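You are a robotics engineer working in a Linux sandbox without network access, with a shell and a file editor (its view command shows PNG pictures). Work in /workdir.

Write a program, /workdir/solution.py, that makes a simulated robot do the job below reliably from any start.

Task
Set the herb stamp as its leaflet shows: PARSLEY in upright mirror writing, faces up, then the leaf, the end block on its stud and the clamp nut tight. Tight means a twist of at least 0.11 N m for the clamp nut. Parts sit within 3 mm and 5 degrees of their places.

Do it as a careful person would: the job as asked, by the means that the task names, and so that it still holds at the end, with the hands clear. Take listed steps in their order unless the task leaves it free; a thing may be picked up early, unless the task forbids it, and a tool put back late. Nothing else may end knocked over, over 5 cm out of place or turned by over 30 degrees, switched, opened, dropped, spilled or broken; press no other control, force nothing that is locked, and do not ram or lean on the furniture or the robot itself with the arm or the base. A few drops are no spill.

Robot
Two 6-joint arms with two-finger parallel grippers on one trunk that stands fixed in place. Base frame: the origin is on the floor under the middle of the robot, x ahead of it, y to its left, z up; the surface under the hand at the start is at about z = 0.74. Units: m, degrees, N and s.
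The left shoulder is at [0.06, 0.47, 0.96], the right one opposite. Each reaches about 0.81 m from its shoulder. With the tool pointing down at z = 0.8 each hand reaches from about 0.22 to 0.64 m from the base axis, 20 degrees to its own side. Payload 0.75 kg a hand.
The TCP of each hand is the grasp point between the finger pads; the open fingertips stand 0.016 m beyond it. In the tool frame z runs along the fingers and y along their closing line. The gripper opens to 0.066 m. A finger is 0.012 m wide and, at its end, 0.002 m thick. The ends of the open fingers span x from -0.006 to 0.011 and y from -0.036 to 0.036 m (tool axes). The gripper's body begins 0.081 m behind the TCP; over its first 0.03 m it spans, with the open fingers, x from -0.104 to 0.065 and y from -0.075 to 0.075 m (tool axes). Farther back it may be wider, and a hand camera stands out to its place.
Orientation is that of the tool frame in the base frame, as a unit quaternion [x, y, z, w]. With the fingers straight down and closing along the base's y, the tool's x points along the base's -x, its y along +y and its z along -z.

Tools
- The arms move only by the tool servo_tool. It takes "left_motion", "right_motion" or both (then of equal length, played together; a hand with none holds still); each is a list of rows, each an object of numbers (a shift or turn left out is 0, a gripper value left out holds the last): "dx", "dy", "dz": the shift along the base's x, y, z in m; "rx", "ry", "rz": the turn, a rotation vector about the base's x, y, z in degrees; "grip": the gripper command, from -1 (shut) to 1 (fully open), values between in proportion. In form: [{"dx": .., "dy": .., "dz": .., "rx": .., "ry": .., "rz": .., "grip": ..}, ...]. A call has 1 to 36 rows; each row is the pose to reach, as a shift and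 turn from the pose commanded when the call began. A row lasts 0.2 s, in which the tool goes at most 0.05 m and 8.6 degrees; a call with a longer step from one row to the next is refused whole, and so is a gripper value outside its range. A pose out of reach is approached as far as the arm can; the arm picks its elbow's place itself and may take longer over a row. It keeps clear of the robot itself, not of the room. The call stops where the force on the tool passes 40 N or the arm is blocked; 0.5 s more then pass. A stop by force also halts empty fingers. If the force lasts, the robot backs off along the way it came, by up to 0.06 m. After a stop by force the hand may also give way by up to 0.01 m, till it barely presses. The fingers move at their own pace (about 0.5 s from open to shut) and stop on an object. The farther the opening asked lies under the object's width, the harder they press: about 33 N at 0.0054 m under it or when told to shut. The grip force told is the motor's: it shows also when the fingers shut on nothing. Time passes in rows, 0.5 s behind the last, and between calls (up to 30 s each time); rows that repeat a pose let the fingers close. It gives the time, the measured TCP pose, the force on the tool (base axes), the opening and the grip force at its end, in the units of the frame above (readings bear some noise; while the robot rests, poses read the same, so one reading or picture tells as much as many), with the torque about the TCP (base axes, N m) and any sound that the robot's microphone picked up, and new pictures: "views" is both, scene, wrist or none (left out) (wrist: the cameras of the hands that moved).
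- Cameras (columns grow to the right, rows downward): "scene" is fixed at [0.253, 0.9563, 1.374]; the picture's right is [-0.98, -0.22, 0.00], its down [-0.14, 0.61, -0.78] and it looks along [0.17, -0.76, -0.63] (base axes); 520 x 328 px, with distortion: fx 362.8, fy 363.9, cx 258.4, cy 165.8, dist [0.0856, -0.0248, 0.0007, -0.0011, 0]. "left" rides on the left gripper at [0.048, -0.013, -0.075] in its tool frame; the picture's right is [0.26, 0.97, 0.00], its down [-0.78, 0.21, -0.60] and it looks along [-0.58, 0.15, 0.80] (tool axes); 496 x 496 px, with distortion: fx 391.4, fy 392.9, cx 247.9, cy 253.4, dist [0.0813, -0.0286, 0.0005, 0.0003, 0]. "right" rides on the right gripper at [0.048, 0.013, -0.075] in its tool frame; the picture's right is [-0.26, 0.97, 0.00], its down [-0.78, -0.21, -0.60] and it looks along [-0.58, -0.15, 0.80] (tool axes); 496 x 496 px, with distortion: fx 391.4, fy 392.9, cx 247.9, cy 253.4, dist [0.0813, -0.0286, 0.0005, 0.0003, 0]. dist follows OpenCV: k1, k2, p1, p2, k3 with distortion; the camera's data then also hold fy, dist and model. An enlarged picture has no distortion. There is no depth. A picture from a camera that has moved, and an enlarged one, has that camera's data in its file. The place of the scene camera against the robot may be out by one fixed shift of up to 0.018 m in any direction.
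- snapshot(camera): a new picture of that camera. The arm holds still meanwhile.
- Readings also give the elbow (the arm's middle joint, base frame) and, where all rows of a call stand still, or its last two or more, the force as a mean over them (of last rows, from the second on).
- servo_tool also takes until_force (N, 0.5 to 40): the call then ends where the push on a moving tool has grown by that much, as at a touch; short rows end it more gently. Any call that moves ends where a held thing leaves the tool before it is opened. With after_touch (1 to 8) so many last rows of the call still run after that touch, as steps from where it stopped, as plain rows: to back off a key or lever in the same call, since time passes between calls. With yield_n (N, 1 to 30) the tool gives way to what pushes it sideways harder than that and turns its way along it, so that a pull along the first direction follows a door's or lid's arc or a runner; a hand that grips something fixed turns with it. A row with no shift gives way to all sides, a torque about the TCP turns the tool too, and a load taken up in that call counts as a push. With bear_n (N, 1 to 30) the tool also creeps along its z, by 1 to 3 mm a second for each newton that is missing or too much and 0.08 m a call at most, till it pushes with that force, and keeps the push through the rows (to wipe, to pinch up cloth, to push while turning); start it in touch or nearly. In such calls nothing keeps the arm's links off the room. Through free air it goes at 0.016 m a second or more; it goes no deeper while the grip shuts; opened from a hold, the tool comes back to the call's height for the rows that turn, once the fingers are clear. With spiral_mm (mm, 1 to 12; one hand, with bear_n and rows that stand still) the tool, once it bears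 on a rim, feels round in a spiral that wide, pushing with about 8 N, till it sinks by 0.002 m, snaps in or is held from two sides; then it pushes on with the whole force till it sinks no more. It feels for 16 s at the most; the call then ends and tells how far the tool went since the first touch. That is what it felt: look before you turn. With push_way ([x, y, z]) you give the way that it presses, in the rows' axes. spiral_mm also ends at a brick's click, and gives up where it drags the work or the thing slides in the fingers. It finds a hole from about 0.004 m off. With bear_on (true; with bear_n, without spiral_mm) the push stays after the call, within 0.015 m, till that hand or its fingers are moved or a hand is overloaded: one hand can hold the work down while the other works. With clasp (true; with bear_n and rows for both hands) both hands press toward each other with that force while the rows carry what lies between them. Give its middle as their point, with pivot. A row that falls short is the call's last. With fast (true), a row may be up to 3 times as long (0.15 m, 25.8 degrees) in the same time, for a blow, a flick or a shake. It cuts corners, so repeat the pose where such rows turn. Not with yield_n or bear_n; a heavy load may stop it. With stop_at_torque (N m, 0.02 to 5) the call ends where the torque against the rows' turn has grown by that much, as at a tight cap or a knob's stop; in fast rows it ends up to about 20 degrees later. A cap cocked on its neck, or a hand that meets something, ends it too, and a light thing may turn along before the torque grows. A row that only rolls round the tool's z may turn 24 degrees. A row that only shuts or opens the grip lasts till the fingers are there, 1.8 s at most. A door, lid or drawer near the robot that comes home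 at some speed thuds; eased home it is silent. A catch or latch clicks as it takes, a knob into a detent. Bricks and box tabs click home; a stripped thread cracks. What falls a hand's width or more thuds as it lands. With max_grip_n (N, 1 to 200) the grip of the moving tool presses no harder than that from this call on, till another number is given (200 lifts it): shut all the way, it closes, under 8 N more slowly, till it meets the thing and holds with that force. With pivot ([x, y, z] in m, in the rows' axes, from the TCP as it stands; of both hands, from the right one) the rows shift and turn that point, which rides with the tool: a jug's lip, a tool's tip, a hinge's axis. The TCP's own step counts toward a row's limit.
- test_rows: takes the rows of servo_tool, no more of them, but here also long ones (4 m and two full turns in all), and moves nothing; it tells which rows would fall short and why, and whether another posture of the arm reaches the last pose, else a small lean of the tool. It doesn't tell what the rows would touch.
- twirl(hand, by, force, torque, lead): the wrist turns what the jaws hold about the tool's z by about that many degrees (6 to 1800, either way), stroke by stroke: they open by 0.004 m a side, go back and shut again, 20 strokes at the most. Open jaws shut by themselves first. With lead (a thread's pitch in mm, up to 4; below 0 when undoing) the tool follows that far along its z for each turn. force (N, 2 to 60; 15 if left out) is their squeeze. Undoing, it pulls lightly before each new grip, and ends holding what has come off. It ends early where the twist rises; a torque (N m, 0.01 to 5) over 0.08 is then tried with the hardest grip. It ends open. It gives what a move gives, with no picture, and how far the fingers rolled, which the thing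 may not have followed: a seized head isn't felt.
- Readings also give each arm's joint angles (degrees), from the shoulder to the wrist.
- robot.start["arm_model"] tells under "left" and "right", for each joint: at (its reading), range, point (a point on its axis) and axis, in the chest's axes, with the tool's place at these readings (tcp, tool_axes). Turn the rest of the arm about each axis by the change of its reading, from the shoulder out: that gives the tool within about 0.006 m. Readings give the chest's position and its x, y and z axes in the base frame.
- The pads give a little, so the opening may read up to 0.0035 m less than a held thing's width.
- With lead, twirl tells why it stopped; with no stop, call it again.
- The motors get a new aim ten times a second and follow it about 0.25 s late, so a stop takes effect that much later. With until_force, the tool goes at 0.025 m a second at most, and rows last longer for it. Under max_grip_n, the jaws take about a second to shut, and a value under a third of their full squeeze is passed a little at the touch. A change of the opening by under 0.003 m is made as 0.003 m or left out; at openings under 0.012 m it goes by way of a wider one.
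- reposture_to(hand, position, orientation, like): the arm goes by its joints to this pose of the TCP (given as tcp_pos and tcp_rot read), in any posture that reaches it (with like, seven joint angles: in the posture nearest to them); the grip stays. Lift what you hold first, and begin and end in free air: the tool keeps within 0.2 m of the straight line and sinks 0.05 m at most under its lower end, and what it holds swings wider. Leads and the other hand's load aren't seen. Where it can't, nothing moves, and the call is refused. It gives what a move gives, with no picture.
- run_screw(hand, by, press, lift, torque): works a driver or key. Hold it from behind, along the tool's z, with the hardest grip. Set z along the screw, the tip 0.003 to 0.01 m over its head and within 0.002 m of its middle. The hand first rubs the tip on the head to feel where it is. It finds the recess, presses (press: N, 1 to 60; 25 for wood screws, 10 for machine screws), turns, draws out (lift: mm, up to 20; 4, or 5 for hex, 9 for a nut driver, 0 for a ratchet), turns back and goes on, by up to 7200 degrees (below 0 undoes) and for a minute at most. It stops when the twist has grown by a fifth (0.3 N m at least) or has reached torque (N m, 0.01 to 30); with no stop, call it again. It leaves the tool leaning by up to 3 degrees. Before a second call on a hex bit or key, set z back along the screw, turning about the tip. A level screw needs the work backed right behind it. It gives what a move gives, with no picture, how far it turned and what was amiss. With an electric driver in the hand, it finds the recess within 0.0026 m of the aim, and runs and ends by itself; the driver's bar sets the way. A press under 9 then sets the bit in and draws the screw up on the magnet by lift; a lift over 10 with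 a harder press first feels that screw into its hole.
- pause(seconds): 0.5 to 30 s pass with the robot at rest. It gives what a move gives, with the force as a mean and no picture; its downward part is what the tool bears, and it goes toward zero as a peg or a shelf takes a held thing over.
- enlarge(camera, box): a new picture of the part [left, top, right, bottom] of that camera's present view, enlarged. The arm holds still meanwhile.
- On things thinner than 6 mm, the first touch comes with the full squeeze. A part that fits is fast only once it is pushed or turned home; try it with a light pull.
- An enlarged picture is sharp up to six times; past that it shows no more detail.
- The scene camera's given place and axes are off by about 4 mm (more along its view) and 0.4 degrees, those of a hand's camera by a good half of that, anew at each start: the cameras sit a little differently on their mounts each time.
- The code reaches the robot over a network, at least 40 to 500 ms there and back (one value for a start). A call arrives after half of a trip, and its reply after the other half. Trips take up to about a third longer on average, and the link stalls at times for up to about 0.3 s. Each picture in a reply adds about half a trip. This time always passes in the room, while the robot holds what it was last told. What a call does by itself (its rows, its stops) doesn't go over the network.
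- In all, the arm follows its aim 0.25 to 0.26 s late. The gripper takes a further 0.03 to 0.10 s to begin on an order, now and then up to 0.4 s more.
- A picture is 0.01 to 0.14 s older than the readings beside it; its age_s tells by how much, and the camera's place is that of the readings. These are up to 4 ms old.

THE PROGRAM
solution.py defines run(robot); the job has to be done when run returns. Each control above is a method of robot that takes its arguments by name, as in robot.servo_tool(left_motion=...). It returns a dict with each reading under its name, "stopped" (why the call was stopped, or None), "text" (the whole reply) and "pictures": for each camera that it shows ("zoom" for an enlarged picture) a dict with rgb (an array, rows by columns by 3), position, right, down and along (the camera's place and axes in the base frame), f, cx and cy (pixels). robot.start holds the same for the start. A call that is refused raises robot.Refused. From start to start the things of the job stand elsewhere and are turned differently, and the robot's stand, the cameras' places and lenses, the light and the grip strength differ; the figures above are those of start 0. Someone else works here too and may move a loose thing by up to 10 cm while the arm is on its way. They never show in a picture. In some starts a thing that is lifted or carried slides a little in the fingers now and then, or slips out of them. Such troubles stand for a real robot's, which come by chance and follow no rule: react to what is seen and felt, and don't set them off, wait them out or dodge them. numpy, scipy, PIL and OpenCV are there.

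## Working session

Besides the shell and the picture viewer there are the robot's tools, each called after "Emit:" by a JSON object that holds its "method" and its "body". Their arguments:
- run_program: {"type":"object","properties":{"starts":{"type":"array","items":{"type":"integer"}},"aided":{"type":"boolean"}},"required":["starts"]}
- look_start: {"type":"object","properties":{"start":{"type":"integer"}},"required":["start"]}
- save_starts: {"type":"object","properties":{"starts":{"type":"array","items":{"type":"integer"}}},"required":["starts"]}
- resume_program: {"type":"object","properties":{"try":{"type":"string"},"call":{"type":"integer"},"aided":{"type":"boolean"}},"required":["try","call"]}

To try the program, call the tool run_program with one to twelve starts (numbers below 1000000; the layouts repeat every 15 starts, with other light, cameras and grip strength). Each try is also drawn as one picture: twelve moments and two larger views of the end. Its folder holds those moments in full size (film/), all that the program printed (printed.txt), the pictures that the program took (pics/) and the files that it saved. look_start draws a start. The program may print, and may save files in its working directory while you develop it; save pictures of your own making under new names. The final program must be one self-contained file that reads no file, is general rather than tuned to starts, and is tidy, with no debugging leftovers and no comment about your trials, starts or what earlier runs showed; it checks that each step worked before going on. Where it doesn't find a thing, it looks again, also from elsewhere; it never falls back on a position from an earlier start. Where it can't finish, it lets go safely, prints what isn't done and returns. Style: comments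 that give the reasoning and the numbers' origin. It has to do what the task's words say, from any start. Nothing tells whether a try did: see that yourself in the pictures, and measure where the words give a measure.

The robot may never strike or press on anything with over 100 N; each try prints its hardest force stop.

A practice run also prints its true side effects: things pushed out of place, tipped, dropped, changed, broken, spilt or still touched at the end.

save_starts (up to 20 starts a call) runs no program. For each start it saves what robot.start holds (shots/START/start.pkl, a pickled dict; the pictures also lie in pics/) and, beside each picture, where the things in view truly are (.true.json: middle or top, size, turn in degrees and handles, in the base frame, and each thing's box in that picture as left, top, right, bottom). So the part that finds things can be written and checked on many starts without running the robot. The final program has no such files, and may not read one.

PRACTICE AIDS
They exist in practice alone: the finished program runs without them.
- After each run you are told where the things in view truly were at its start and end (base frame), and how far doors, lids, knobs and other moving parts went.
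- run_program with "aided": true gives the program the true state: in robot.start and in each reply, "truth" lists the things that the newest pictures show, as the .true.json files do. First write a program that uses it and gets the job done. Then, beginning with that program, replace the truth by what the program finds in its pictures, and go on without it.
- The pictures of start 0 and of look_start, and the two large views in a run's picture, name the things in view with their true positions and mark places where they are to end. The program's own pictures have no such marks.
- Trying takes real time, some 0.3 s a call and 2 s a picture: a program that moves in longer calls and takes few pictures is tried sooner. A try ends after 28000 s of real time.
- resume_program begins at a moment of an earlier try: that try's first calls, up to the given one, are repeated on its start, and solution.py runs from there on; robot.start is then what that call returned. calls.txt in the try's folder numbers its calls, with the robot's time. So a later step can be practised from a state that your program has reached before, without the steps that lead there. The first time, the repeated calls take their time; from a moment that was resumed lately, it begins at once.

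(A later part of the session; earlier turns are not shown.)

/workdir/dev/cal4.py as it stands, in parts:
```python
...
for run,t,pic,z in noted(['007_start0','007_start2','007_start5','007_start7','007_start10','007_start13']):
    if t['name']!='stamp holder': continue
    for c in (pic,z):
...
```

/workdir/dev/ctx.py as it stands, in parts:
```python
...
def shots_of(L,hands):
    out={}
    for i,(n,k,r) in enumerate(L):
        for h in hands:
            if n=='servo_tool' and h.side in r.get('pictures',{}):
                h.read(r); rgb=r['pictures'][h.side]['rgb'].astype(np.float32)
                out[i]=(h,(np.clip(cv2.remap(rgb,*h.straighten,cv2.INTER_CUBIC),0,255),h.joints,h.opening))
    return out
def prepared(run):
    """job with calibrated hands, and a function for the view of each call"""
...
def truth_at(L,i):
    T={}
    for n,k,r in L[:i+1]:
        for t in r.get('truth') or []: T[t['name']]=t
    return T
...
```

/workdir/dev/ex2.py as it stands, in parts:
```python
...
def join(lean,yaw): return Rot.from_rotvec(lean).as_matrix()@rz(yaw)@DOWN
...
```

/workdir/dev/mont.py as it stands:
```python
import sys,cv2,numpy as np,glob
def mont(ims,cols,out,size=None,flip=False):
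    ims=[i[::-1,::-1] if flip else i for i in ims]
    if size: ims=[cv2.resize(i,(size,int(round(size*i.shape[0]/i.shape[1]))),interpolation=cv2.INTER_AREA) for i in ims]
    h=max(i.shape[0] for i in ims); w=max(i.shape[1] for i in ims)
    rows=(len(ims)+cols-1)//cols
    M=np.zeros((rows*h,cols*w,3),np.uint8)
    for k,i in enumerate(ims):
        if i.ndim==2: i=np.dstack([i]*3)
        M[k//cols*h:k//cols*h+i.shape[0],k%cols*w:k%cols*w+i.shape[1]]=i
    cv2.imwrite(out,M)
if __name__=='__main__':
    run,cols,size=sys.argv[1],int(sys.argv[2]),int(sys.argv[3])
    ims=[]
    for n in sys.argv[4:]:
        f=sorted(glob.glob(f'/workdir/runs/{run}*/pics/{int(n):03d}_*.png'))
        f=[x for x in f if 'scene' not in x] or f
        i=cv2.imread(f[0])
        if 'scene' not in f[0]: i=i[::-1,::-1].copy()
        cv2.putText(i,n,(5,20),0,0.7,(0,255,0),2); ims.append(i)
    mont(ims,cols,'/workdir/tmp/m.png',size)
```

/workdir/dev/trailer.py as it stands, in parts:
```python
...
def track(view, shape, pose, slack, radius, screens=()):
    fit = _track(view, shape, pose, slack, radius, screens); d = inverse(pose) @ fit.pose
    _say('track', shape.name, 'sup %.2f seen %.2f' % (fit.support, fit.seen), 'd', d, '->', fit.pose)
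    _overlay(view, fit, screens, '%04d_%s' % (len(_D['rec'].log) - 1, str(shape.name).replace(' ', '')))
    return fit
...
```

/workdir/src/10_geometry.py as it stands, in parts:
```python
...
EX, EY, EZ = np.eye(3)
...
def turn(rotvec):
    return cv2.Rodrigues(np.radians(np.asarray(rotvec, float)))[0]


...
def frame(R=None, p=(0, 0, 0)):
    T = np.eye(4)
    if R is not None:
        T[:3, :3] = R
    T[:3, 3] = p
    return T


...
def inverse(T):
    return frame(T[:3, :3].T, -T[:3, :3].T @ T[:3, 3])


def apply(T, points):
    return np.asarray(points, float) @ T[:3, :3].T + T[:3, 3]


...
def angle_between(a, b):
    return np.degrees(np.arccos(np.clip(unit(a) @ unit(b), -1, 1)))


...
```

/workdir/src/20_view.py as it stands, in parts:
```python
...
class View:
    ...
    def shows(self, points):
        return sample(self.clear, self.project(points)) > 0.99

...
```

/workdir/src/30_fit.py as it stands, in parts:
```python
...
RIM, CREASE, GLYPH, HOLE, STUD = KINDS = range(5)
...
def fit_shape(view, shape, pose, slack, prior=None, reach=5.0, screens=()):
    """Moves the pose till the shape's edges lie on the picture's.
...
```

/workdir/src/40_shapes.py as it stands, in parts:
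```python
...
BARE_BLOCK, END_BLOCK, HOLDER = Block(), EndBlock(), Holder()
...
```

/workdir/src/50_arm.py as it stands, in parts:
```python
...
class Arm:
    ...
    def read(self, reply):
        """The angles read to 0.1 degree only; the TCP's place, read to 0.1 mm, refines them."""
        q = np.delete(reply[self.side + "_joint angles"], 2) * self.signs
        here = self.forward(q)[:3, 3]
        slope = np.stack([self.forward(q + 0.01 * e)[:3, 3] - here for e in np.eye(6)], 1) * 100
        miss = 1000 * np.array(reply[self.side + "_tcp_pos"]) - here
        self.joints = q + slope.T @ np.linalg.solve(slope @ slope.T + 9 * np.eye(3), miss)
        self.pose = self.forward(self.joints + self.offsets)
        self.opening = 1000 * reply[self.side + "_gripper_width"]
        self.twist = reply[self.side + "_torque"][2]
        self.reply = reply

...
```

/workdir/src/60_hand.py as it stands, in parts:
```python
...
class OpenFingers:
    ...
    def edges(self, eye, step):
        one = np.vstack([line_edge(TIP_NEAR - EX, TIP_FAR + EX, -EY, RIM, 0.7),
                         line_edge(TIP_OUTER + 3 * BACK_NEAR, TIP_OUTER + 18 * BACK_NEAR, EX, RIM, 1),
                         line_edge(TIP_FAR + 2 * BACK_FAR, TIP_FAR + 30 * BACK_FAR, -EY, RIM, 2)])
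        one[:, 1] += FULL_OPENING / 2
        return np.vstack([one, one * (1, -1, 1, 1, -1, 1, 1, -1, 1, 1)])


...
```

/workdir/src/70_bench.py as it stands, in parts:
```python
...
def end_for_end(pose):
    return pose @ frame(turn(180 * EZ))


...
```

View /workdir/tmp/m.png

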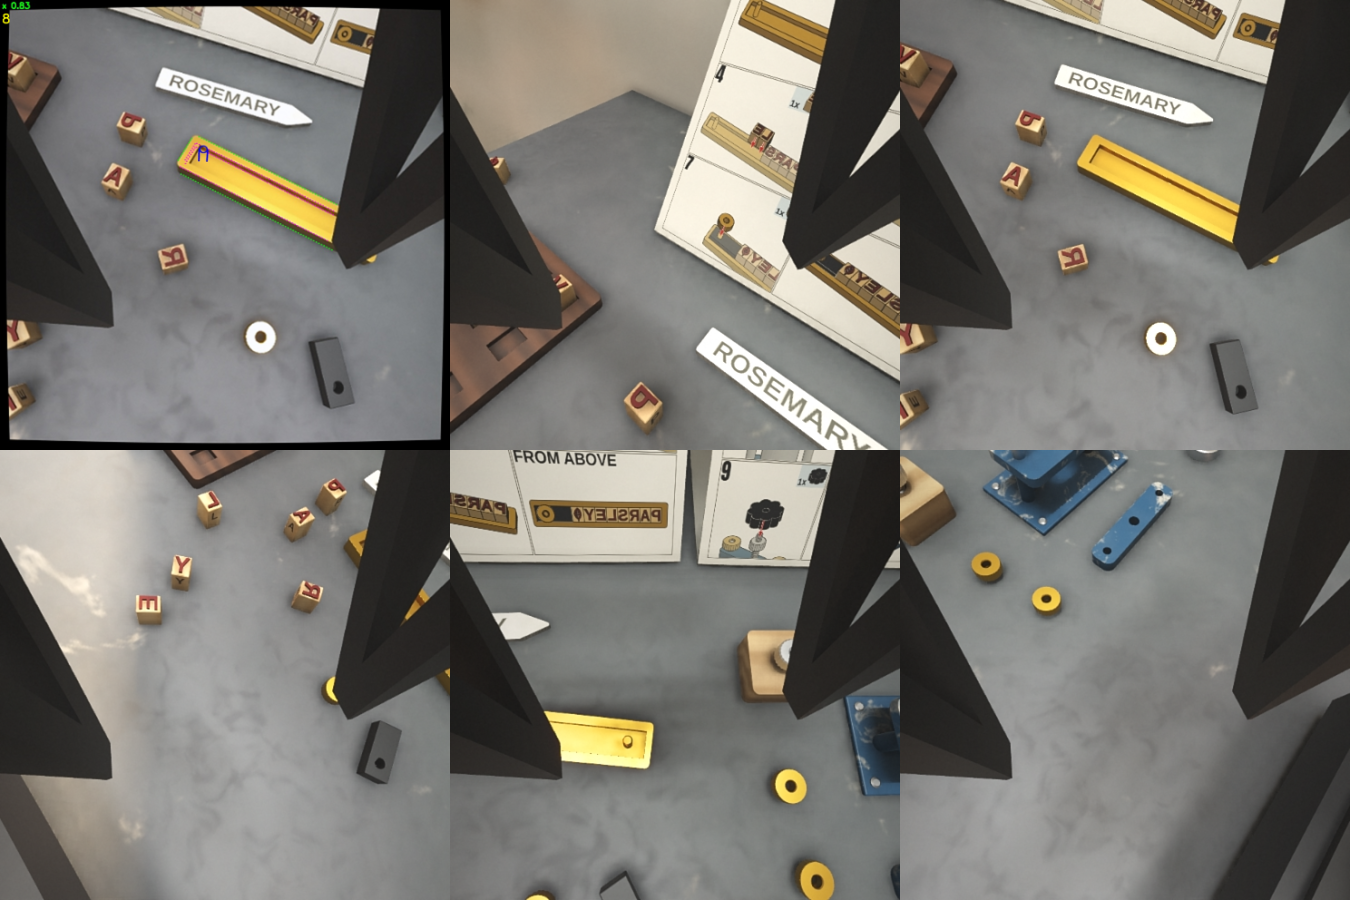

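```bash
cd /workdir/dev && ls ../runs | tr '\n' ' '; cat > t2.py <<'E'
from ctx import *
def true_holder(t): return frame(turn(EZ*t['yaw']),(t['centre'][0]*1000,t['centre'][1]*1000,740))
for run in sys.argv[1:]:
    try: job,L,first,V=prepared(run)
    except Exception as e: say(run,'fail',repr(e)[:60]); continue
    out=[]
    for i in [i for i,(n,k,r) in enumerate(L[:75]) if n=='servo_tool' and r.get('pictures')]:
        T=truth_at(L,i)
        if 'stamp holder' not in T: continue
        v=V(i); pose=true_holder(T['stamp holder'])
        if v.shows(apply(pose,[(x,0,16) for x in range(-100,101,20)])).mean()<0.3 or L[i][2][v.hand.side+'_gripper_width']<0.035: continue
        f=track(v,HOLDER,pose,(12,12,12,2,2,4),12)
        if f.support<0.65: continue
        o=fit_shape(v,HOLDER,end_for_end(f.pose),(3,3,3,1,1,1),reach=3.0); s=''
        for g in (f,o):
            e=HOLDER.edges(apply(inverse(g.pose),v.eye),2.0); e=e[e[:,9]==STUD]; p=apply(g.pose,e[:,:3]); d=v.eye-p.mean(0)
            s+=' %.2f(%d,%d)'%(g.by_kind[STUD],np.linalg.norm(d),angle_between(d,EZ)) if v.shows(p).mean()>0.7 else ' -'
        if s!=' - -': out.append('%d:%s'%(i,s))
    say(run,' | '.join(out))
E
OMP_NUM_THREADS=1 python t2.py 023_start7 023_start0 019 $(ls ../runs | grep "start1[01][0-9]") 2>&1 | cut -c1-260
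```

```text
002_start1 003_start0 004_start0 005_start14 005_start8 006_start14 007_start0 007_start10 007_start13 007_start2 007_start5 007_start7 008_start0 009_start0 010_start0 011_start0 012_start10 013_start7 014_start105 014_start106 014_start107 014_start108 014_start109 014_start110 014_start111 014_start112 014_start113 014_start114 014_start115 014_start116 015_start7 016_start8 017_start8 018_start8 019_start8 020_start8 021_start8 022_start8 023_start0 023_start7 023_start7 8: - 0.29(344,29) | 12: 0.84(299,6) - | 36: 0.78(176,50) - | 38: 0.69(143,62) - | 46: 0.69(178,45) - | 48: 0.81(242,49) 0.02(157,7)
023_start0 6: - 0.02(359,36) | 23: 0.93(301,4) 0.22(335,27) | 39: 0.91(159,7) 0.18(242,49) | 71: 0.91(160,8) 0.22(243,49)
019 7: 0.87(301,7) 0.14(329,25) | 17: 0.71(431,45) - | 22: 0.53(355,33) 0.00(309,15) | 39: - 0.12(178,47) | 41: - 0.04(146,62) | 47: - 0.11(239,48) | 69: 0.79(154,7) 0.18(239,49)
014_start105 fail FileNotFoundError(2, 'No such file or directory')
014_start106 fail FileNotFoundError(2, 'No such file or directory')
014_start107 fail FileNotFoundError(2, 'No such file or directory')
014_start108 fail FileNotFoundError(2, 'No such file or directory')
014_start109 fail FileNotFoundError(2, 'No such file or directory')
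014_start110 fail FileNotFoundError(2, 'No such file or directory')
014_start111 fail FileNotFoundError(2, 'No such file or directory')
014_start112 fail FileNotFoundError(2, 'No such file or directory')
014_start113 fail FileNotFoundError(2, 'No such file or directory')
014_start114 fail FileNotFoundError(2, 'No such file or directory')
014_start115 fail FileNotFoundError(2, 'No such file or directory')
014_start116 fail FileNotFoundError(2, 'No such file or directory')
```

```bash
cd /workdir; ls; wc -l src/*
```

```text
build.py
dev
pics
runs
shots
solution.py
src
start0
tmp
    87 src/10_geometry.py
    98 src/20_view.py
   152 src/30_fit.py
   138 src/40_shapes.py
   201 src/45_find.py
   216 src/50_arm.py
   163 src/60_hand.py
    56 src/65_calibrate.py
   265 src/70_bench.py
   261 src/80_plan.py
   441 src/90_job.py
  2078 total
```

```bash
cd /workdir; cat src/00* src/10_geometry* src/20_view* src/30_fit*
```

```text
import itertools

import cv2
import numpy as np
from scipy.spatial.transform import Rotation


class Trouble(Exception):
    """A step went wrong in a way that another look and another try may mend."""


class Defeat(Exception):
    """The job can't be finished."""


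# ---------------------------------------------------------------------------------------------
# Geometry. Lengths are in millimetres and angles in degrees; poses are 4 x 4 matrices.
# ---------------------------------------------------------------------------------------------

EX, EY, EZ = np.eye(3)
TABLE = 740.0


def unit(v):
    return v / np.maximum(np.linalg.norm(v, axis=-1, keepdims=True), 1e-12)


def turn(rotvec):
    return cv2.Rodrigues(np.radians(np.asarray(rotvec, float)))[0]


def rotvec_of(R):
    return Rotation.from_matrix(R).as_rotvec(degrees=True)


def frame(R=None, p=(0, 0, 0)):
    T = np.eye(4)
    if R is not None:
        T[:3, :3] = R
    T[:3, 3] = p
    return T


def shift(x=0.0, y=0.0, z=0.0):
    return frame(None, (x, y, z))


def inverse(T):
    return frame(T[:3, :3].T, -T[:3, :3].T @ T[:3, 3])


def apply(T, points):
    return np.asarray(points, float) @ T[:3, :3].T + T[:3, 3]


def wrap(angle):
    return (angle + 180.0) % 360.0 - 180.0


def heading(v):
    return np.degrees(np.arctan2(v[1], v[0]))


def angle_between(a, b):
    return np.degrees(np.arccos(np.clip(unit(a) @ unit(b), -1, 1)))


def swing(a, b):
    """The least rotation that takes direction a to direction b, as a rotation vector."""
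    return unit(np.cross(a, b)) * angle_between(a, b)


def flat_distance(a, b):
    return float(np.hypot(a[0] - b[0], a[1] - b[1]))


def corners(low, high):
    return np.array(list(itertools.product(*zip(low, high))), float)


def behind_box(points, eye, low, high):
    """Which points the box hides from the eye (all in the box's own axes)."""
    way = eye - points
    way = np.where(np.abs(way) < 1e-9, 1e-9, way)
    a, b = (np.asarray(low) - points) / way, (np.asarray(high) - points) / way
    enter, leave = np.minimum(a, b).max(1), np.maximum(a, b).min(1)
    return leave > np.maximum(enter, 0)


# ---------------------------------------------------------------------------------------------
# Pictures
# ---------------------------------------------------------------------------------------------

def blur(image, sigma):
    return cv2.GaussianBlur(image, (0, 0), sigma)


def disc(radius):
    return cv2.getStructuringElement(cv2.MORPH_ELLIPSE, (2 * int(radius) + 1,) * 2)


def ramp(x, zero, one):
    return np.clip((x - zero) / (one - zero), 0, 1).astype(np.float32)


def sample(image, uv):
    """The image's values at the places uv, of any shape (..., 2); zero outside it."""
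    flat = np.asarray(uv, np.float32).reshape(-1, 2)
    count = len(flat)
    grid = np.resize(flat, (count // 1024 + 1, 1024, 2))
    values = cv2.remap(image, grid, None, cv2.INTER_LINEAR).reshape(-1, *image.shape[2:])
    return values[:count].reshape(np.shape(uv)[:-1] + image.shape[2:])


def blobs(mask):
    """Each connected patch of the mask, as an array of its pixels (column, row)."""
    count, labels, stats, _ = cv2.connectedComponentsWithStats(mask.astype(np.uint8))
    for k in range(1, count):
        x, y, w, h = stats[k, :4]
        yield np.argwhere(labels[y:y + h, x:x + w] == k)[:, ::-1] + (x, y)


class View:
    """A white-balanced pinhole picture, its camera's pose, and where it shows the room."""

    def __init__(self, rgb, f, centre, pose, clear):
        self.rgb, self.f, self.centre, self.pose, self.clear = rgb, f, np.array(centre), pose, clear
        self.eye = pose[:3, 3]
        self.maps, self.blocks = {}, None

    def project(self, points):
        local = (np.asarray(points) - self.eye) @ self.pose[:3, :3]
        return self.f * local[..., :2] / np.maximum(local[..., 2:], 1.0) + self.centre

    def ray(self, uv):
        uv = (np.asarray(uv, float) - self.centre) / self.f
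        return unit(np.concatenate([uv, np.ones_like(uv[..., :1])], -1) @ self.pose[:3, :3].T)

    def on_level(self, uv, z):
        """Where the rays through uv meet the height z."""
        way = self.ray(uv)
        return self.eye + way * (z - self.eye[2]) / np.minimum(way[..., 2:], -0.05)

    def scale_at(self, point):
        """Pixels per millimetre."""
        return self.f / np.linalg.norm(point - self.eye)

    def shows(self, points):
        return sample(self.clear, self.project(points)) > 0.99

    def patch(self, point, radius, scale):
        """The view turned toward the point and cut to that radius, at so many pixels per mm."""
        axes = turn(swing(self.pose[:3, 2], point - self.eye)) @ self.pose[:3, :3]
        half = int(radius * scale)
        patch = View(None, scale * np.linalg.norm(point - self.eye), (half, half),
                     frame(axes, self.eye), None)
        lens = [np.array([[v.f, 0, v.centre[0]], [0, v.f, v.centre[1]], [0, 0, 1]])
                for v in (self, patch)]
        warp = lens[0] @ self.pose[:3, :3].T @ axes @ np.linalg.inv(lens[1])
        shrink = self.scale_at(point) / scale
        source = blur(self.rgb, 0.4 * shrink) if shrink > 1.5 else self.rgb
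        size, flags = (2 * half + 1,) * 2, cv2.INTER_LINEAR | cv2.WARP_INVERSE_MAP
        patch.rgb = cv2.warpPerspective(source, warp, size, flags=flags,
                                        borderMode=cv2.BORDER_REPLICATE)
        patch.clear = cv2.warpPerspective(self.clear, warp, size, flags=flags)
        return patch

    def map(self, stuff):
        """How much each pixel looks like "red", "wood", "brass" or "steel", from 0 to 1."""
        if not self.maps:
            r, g, b = np.log(blur(self.rgb, 0.7) + 10).transpose(2, 0, 1)
            self.maps = {"r-g": r - g, "g-b": g - b, "light": (r + g + b) / 3}
        if stuff not in self.maps:
            self.maps[stuff] = STUFFS[stuff](self.maps["r-g"], self.maps["g-b"], self.maps["light"])
        return self.maps[stuff]


# Of the logarithms of red over green, green over blue, and brightness. Wood and brass that face
# a lamp bleach out to white.
STUFFS = {
    "red": lambda rg, gb, light: ramp(rg - 0.7 * np.maximum(gb, 0), 0.15, 0.5),
    "wood": lambda rg, gb, light: np.maximum(ramp(rg + gb, 0.12, 0.4), ramp(light, 5.4, 5.52)),
    "brass": lambda rg, gb, light: np.maximum(ramp(gb, 0.15, 0.6), ramp(light, 5.4, 5.52)),
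    "steel": lambda rg, gb, light: ramp(np.abs(rg) + np.abs(gb), 0.25, 0.1) * ramp(light, 5.4, 5.0),
}


# ---------------------------------------------------------------------------------------------
# Fitting a shape's edges to a picture
# ---------------------------------------------------------------------------------------------

# An edge is the RIM of a thing against what lies behind it, a CREASE between two of its faces,
# the outline of a red GLYPH, the lip of a dark HOLE, or the outline of the holder's STUD.
RIM, CREASE, GLYPH, HOLE, STUD = KINDS = range(5)
# Brightness and two colour differences; the latter count more, as shadows leave them alone.
CHANNELS = np.array([[0.33, 0.8, 0.0], [0.34, -0.8, 0.8], [0.33, 0.0, -0.8]], np.float32)


def edge_points(at, along, outward, kind):
    """Edges are held as rows of: place (3), direction (3), the way out of the thing (3), kind."""
    at = np.atleast_2d(at)
    columns = [np.broadcast_to(v, at.shape) for v in (at, along, outward)]
    return np.hstack(columns + [np.full((len(at), 1), kind)])


def line_edge(a, b, outward, kind, step):
    a, b = np.asarray(a, float), np.asarray(b, float)
    count = max(1, int(round(np.linalg.norm(b - a) / step)))
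    share = (np.arange(count)[:, None] + 0.5) / count
    return edge_points(a + (b - a) * share, unit(b - a), outward, kind)


def box_edges(low, high, eye, step, rounding=0.0, trim=1.0):
    """The edges of a box with rounded edges that the eye sees; trim spares the corners."""
    low, high = np.asarray(low, float), np.asarray(high, float)
    middle, half, axes, found = (low + high) / 2, (high - low) / 2, np.eye(3), []
    for k, si, sj in itertools.product(range(3), (-1, 1), (-1, 1)):
        i, j = (k + 1) % 3, (k + 2) % 3
        ni, nj = si * axes[i], sj * axes[j]
        core = middle + ni * (half[i] - rounding) + nj * (half[j] - rounding)
        facing = int((eye - core) @ ni > rounding) + int((eye - core) @ nj > rounding)
        if facing == 0:
            continue
        outward = unit(ni + nj)
        if facing == 1:
            graze = unit(np.cross(axes[k], eye - core))
            outward = graze * np.sign(graze @ outward)
        core, reach = core + rounding * outward, axes[k] * (half[k] - trim)
        found.append(line_edge(core - reach, core + reach, outward, (RIM, CREASE)[facing - 1], step))
    return np.vstack(found)


def circle_edge(centre, radius, kind, step):
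    angle = np.linspace(0, 2 * np.pi, max(12, int(2 * np.pi * radius / step)), endpoint=False)
    outward = np.stack([np.cos(angle), np.sin(angle), 0 * angle], 1)
    return edge_points(centre + radius * outward, np.cross(EZ, outward), outward, kind)


def cylinder_edges(x, radius, foot, top, bevel, eye, step):
    """The seen edges of an upright cylinder about (x, 0), looked at from above."""
    toward = (eye - (x, 0, 0)) * (1, 1, 0)
    lid, base = (circle_edge(np.array([x, 0, z]), radius, RIM, step) for z in (top, foot + bevel))
    lid[:, :3] -= bevel * lid[:, 6:9]
    near = lid[:, 6:9] @ toward > radius
    lid[near, 9] = CREASE
    found = [lid, base[near]]
    if np.linalg.norm(toward) > 1.5 * radius:
        aside = np.degrees(np.arccos(radius / np.linalg.norm(toward)))
        for sign in (-1, 1):
            outward = turn(EZ * sign * aside) @ unit(toward)
            side = radius * outward + (x, 0, 0)
            found.append(line_edge(side + EZ * foot, side + EZ * top, outward, RIM, step))
    return np.vstack(found)


def edges_in_picture(view, pose, edges):
    """Places in the room, places in the picture, and outward unit normals in the picture."""
    points = apply(pose, edges[:, :3])
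    uv = view.project(points)
    along = view.project(points + 0.1 * edges[:, 3:6] @ pose[:3, :3].T) - uv
    outward = view.project(points + 0.1 * edges[:, 6:9] @ pose[:3, :3].T) - uv
    normal = unit(along[:, ::-1] * (1, -1))
    normal *= np.where((normal * outward).sum(1) < 0, -1, 1)[:, None]
    return points, uv, normal


def seen_edges(view, shape, pose, step, screens=()):
    """The shape's edge points that neither the fingers nor the screens (shape, pose) hide."""
    edges = shape.edges(apply(inverse(pose), view.eye), step)
    points = apply(pose, edges[:, :3])
    seen = view.shows(points)
    for other, other_pose in screens:
        back = inverse(other_pose)
        seen &= ~behind_box(apply(back, points), apply(back, view.eye),
                            other.low - 0.4, other.high + 0.4)
    return edges[seen], float(seen.mean())


def find_steps(view, uv, normal, kind, reach):
    """Along each normal, the offset in pixels to the likeliest colour step, and its clearness."""
    offsets = np.arange(-np.ceil(reach) - 1.5, np.ceil(reach) + 1.51, 0.5)
    spots = uv[:, None] + offsets[:, None] * normal[:, None]
    beside = normal[:, None, ::-1] * (1, -1)
    profile = sum(sample(view.rgb, spots + k * beside) for k in (-1.5, 0, 1.5)) / 3
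    change = (profile[:, 4:] - profile[:, :-4]) / (profile.mean((1, 2))[:, None, None] + 20)
    offsets = offsets[2:-2]
    strength = np.linalg.norm(change @ CHANNELS, axis=2)
    strength[kind == GLYPH] = np.maximum(change[kind == GLYPH, :, 1], 0)
    strength[kind == HOLE] = np.maximum(change[kind == HOLE].mean(2), 0)
    strength *= sample(view.clear, spots[:, 2:-2]) > 0.5
    left, mid, right = strength[:, :-2], strength[:, 1:-1], strength[:, 2:]
    merit = (mid >= left) * (mid > right) * mid / (mid + 0.25)
    best = np.argmax(merit * np.exp(-0.7 * (offsets[1:-1] / reach) ** 2), axis=1)
    left, mid, right, merit = (v[np.arange(len(uv)), best] for v in (left, mid, right, merit))
    nudge = 0.25 * (left - right) / np.minimum(left - 2 * mid + right, -1e-6)
    return offsets[1:-1][best] + np.clip(nudge, -0.3, 0.3), ramp(mid, 0.02, 0.15) * (merit > 0)


class Fit:
    """A shape's pose in one picture. support is the share of its seen edges that were found."""

    def __init__(self, shape, pose, support=0.0, seen=0.0, by_kind=(0,) * len(KINDS)):
        self.shape, self.pose, self.support, self.seen = shape, pose, support, seen
        self.by_kind = by_kind


def fit_shape(view, shape, pose, slack, prior=None, reach=5.0, screens=()):
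    """Moves the pose till the shape's edges lie on the picture's.

    slack is how far the pose may stray from the prior, as standard deviations along and about
    the base axes (6 numbers), or as a whole covariance matrix."""
    prior = pose if prior is None else prior
    slack = np.asarray(slack, float)
    stiffness = np.linalg.inv(slack if slack.ndim == 2 else np.diag(slack ** 2))
    step = max(shape.step, 3.0 / view.scale_at(pose[:3, 3]))
    for reach in (reach, reach, 0.6 * reach + 0.8, 0.3 * reach + 1.4, 2.0, 2.0):
        edges, seen = seen_edges(view, shape, pose, step, screens)
        if len(edges) < 12:
            return Fit(shape, pose)
        points, uv, normal = edges_in_picture(view, pose, edges)
        offset, clearness = find_steps(view, uv, normal, edges[:, 9], reach)
        # How each point's offset changes as the shape shifts and turns about its own origin.
        push = np.stack([((view.project(points + 0.1 * e) - uv) * normal).sum(1) * 10
                         for e in (EX, EY, EZ)], 1)
        slope = np.hstack([push, np.radians(np.cross(points - pose[:3, 3], push))])
        stray = np.r_[pose[:3, 3] - prior[:3, 3], rotvec_of(pose[:3, :3] @ prior[:3, :3].T)]
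        # Neighbouring points share their errors, so each counts as if it were a pixel uncertain.
        worth = np.where(edges[:, 9] == CREASE, shape.crease_trust, 1.0)
        move = np.zeros(6)
        for width in (reach, 0.6 * reach, 0.4 * reach):
            weight = worth * clearness / (1 + ((offset - slope @ move) / width) ** 2) ** 2
            move = np.linalg.solve(slope.T @ (slope * weight[:, None]) + stiffness,
                                   slope.T @ (weight * offset) - stiffness @ stray)
        pose = frame(turn(move[3:]) @ pose[:3, :3], pose[:3, 3] + move[:3])
    hit = clearness * np.exp(-0.5 * ((offset - slope @ move) / 0.9) ** 2)
    by_kind = [hit[edges[:, 9] == k].sum() / max((edges[:, 9] == k).sum(), 1) for k in KINDS]
    return Fit(shape, pose, np.average(hit, weights=worth), seen, by_kind)cat: 'src/00*': No such file or directory
```

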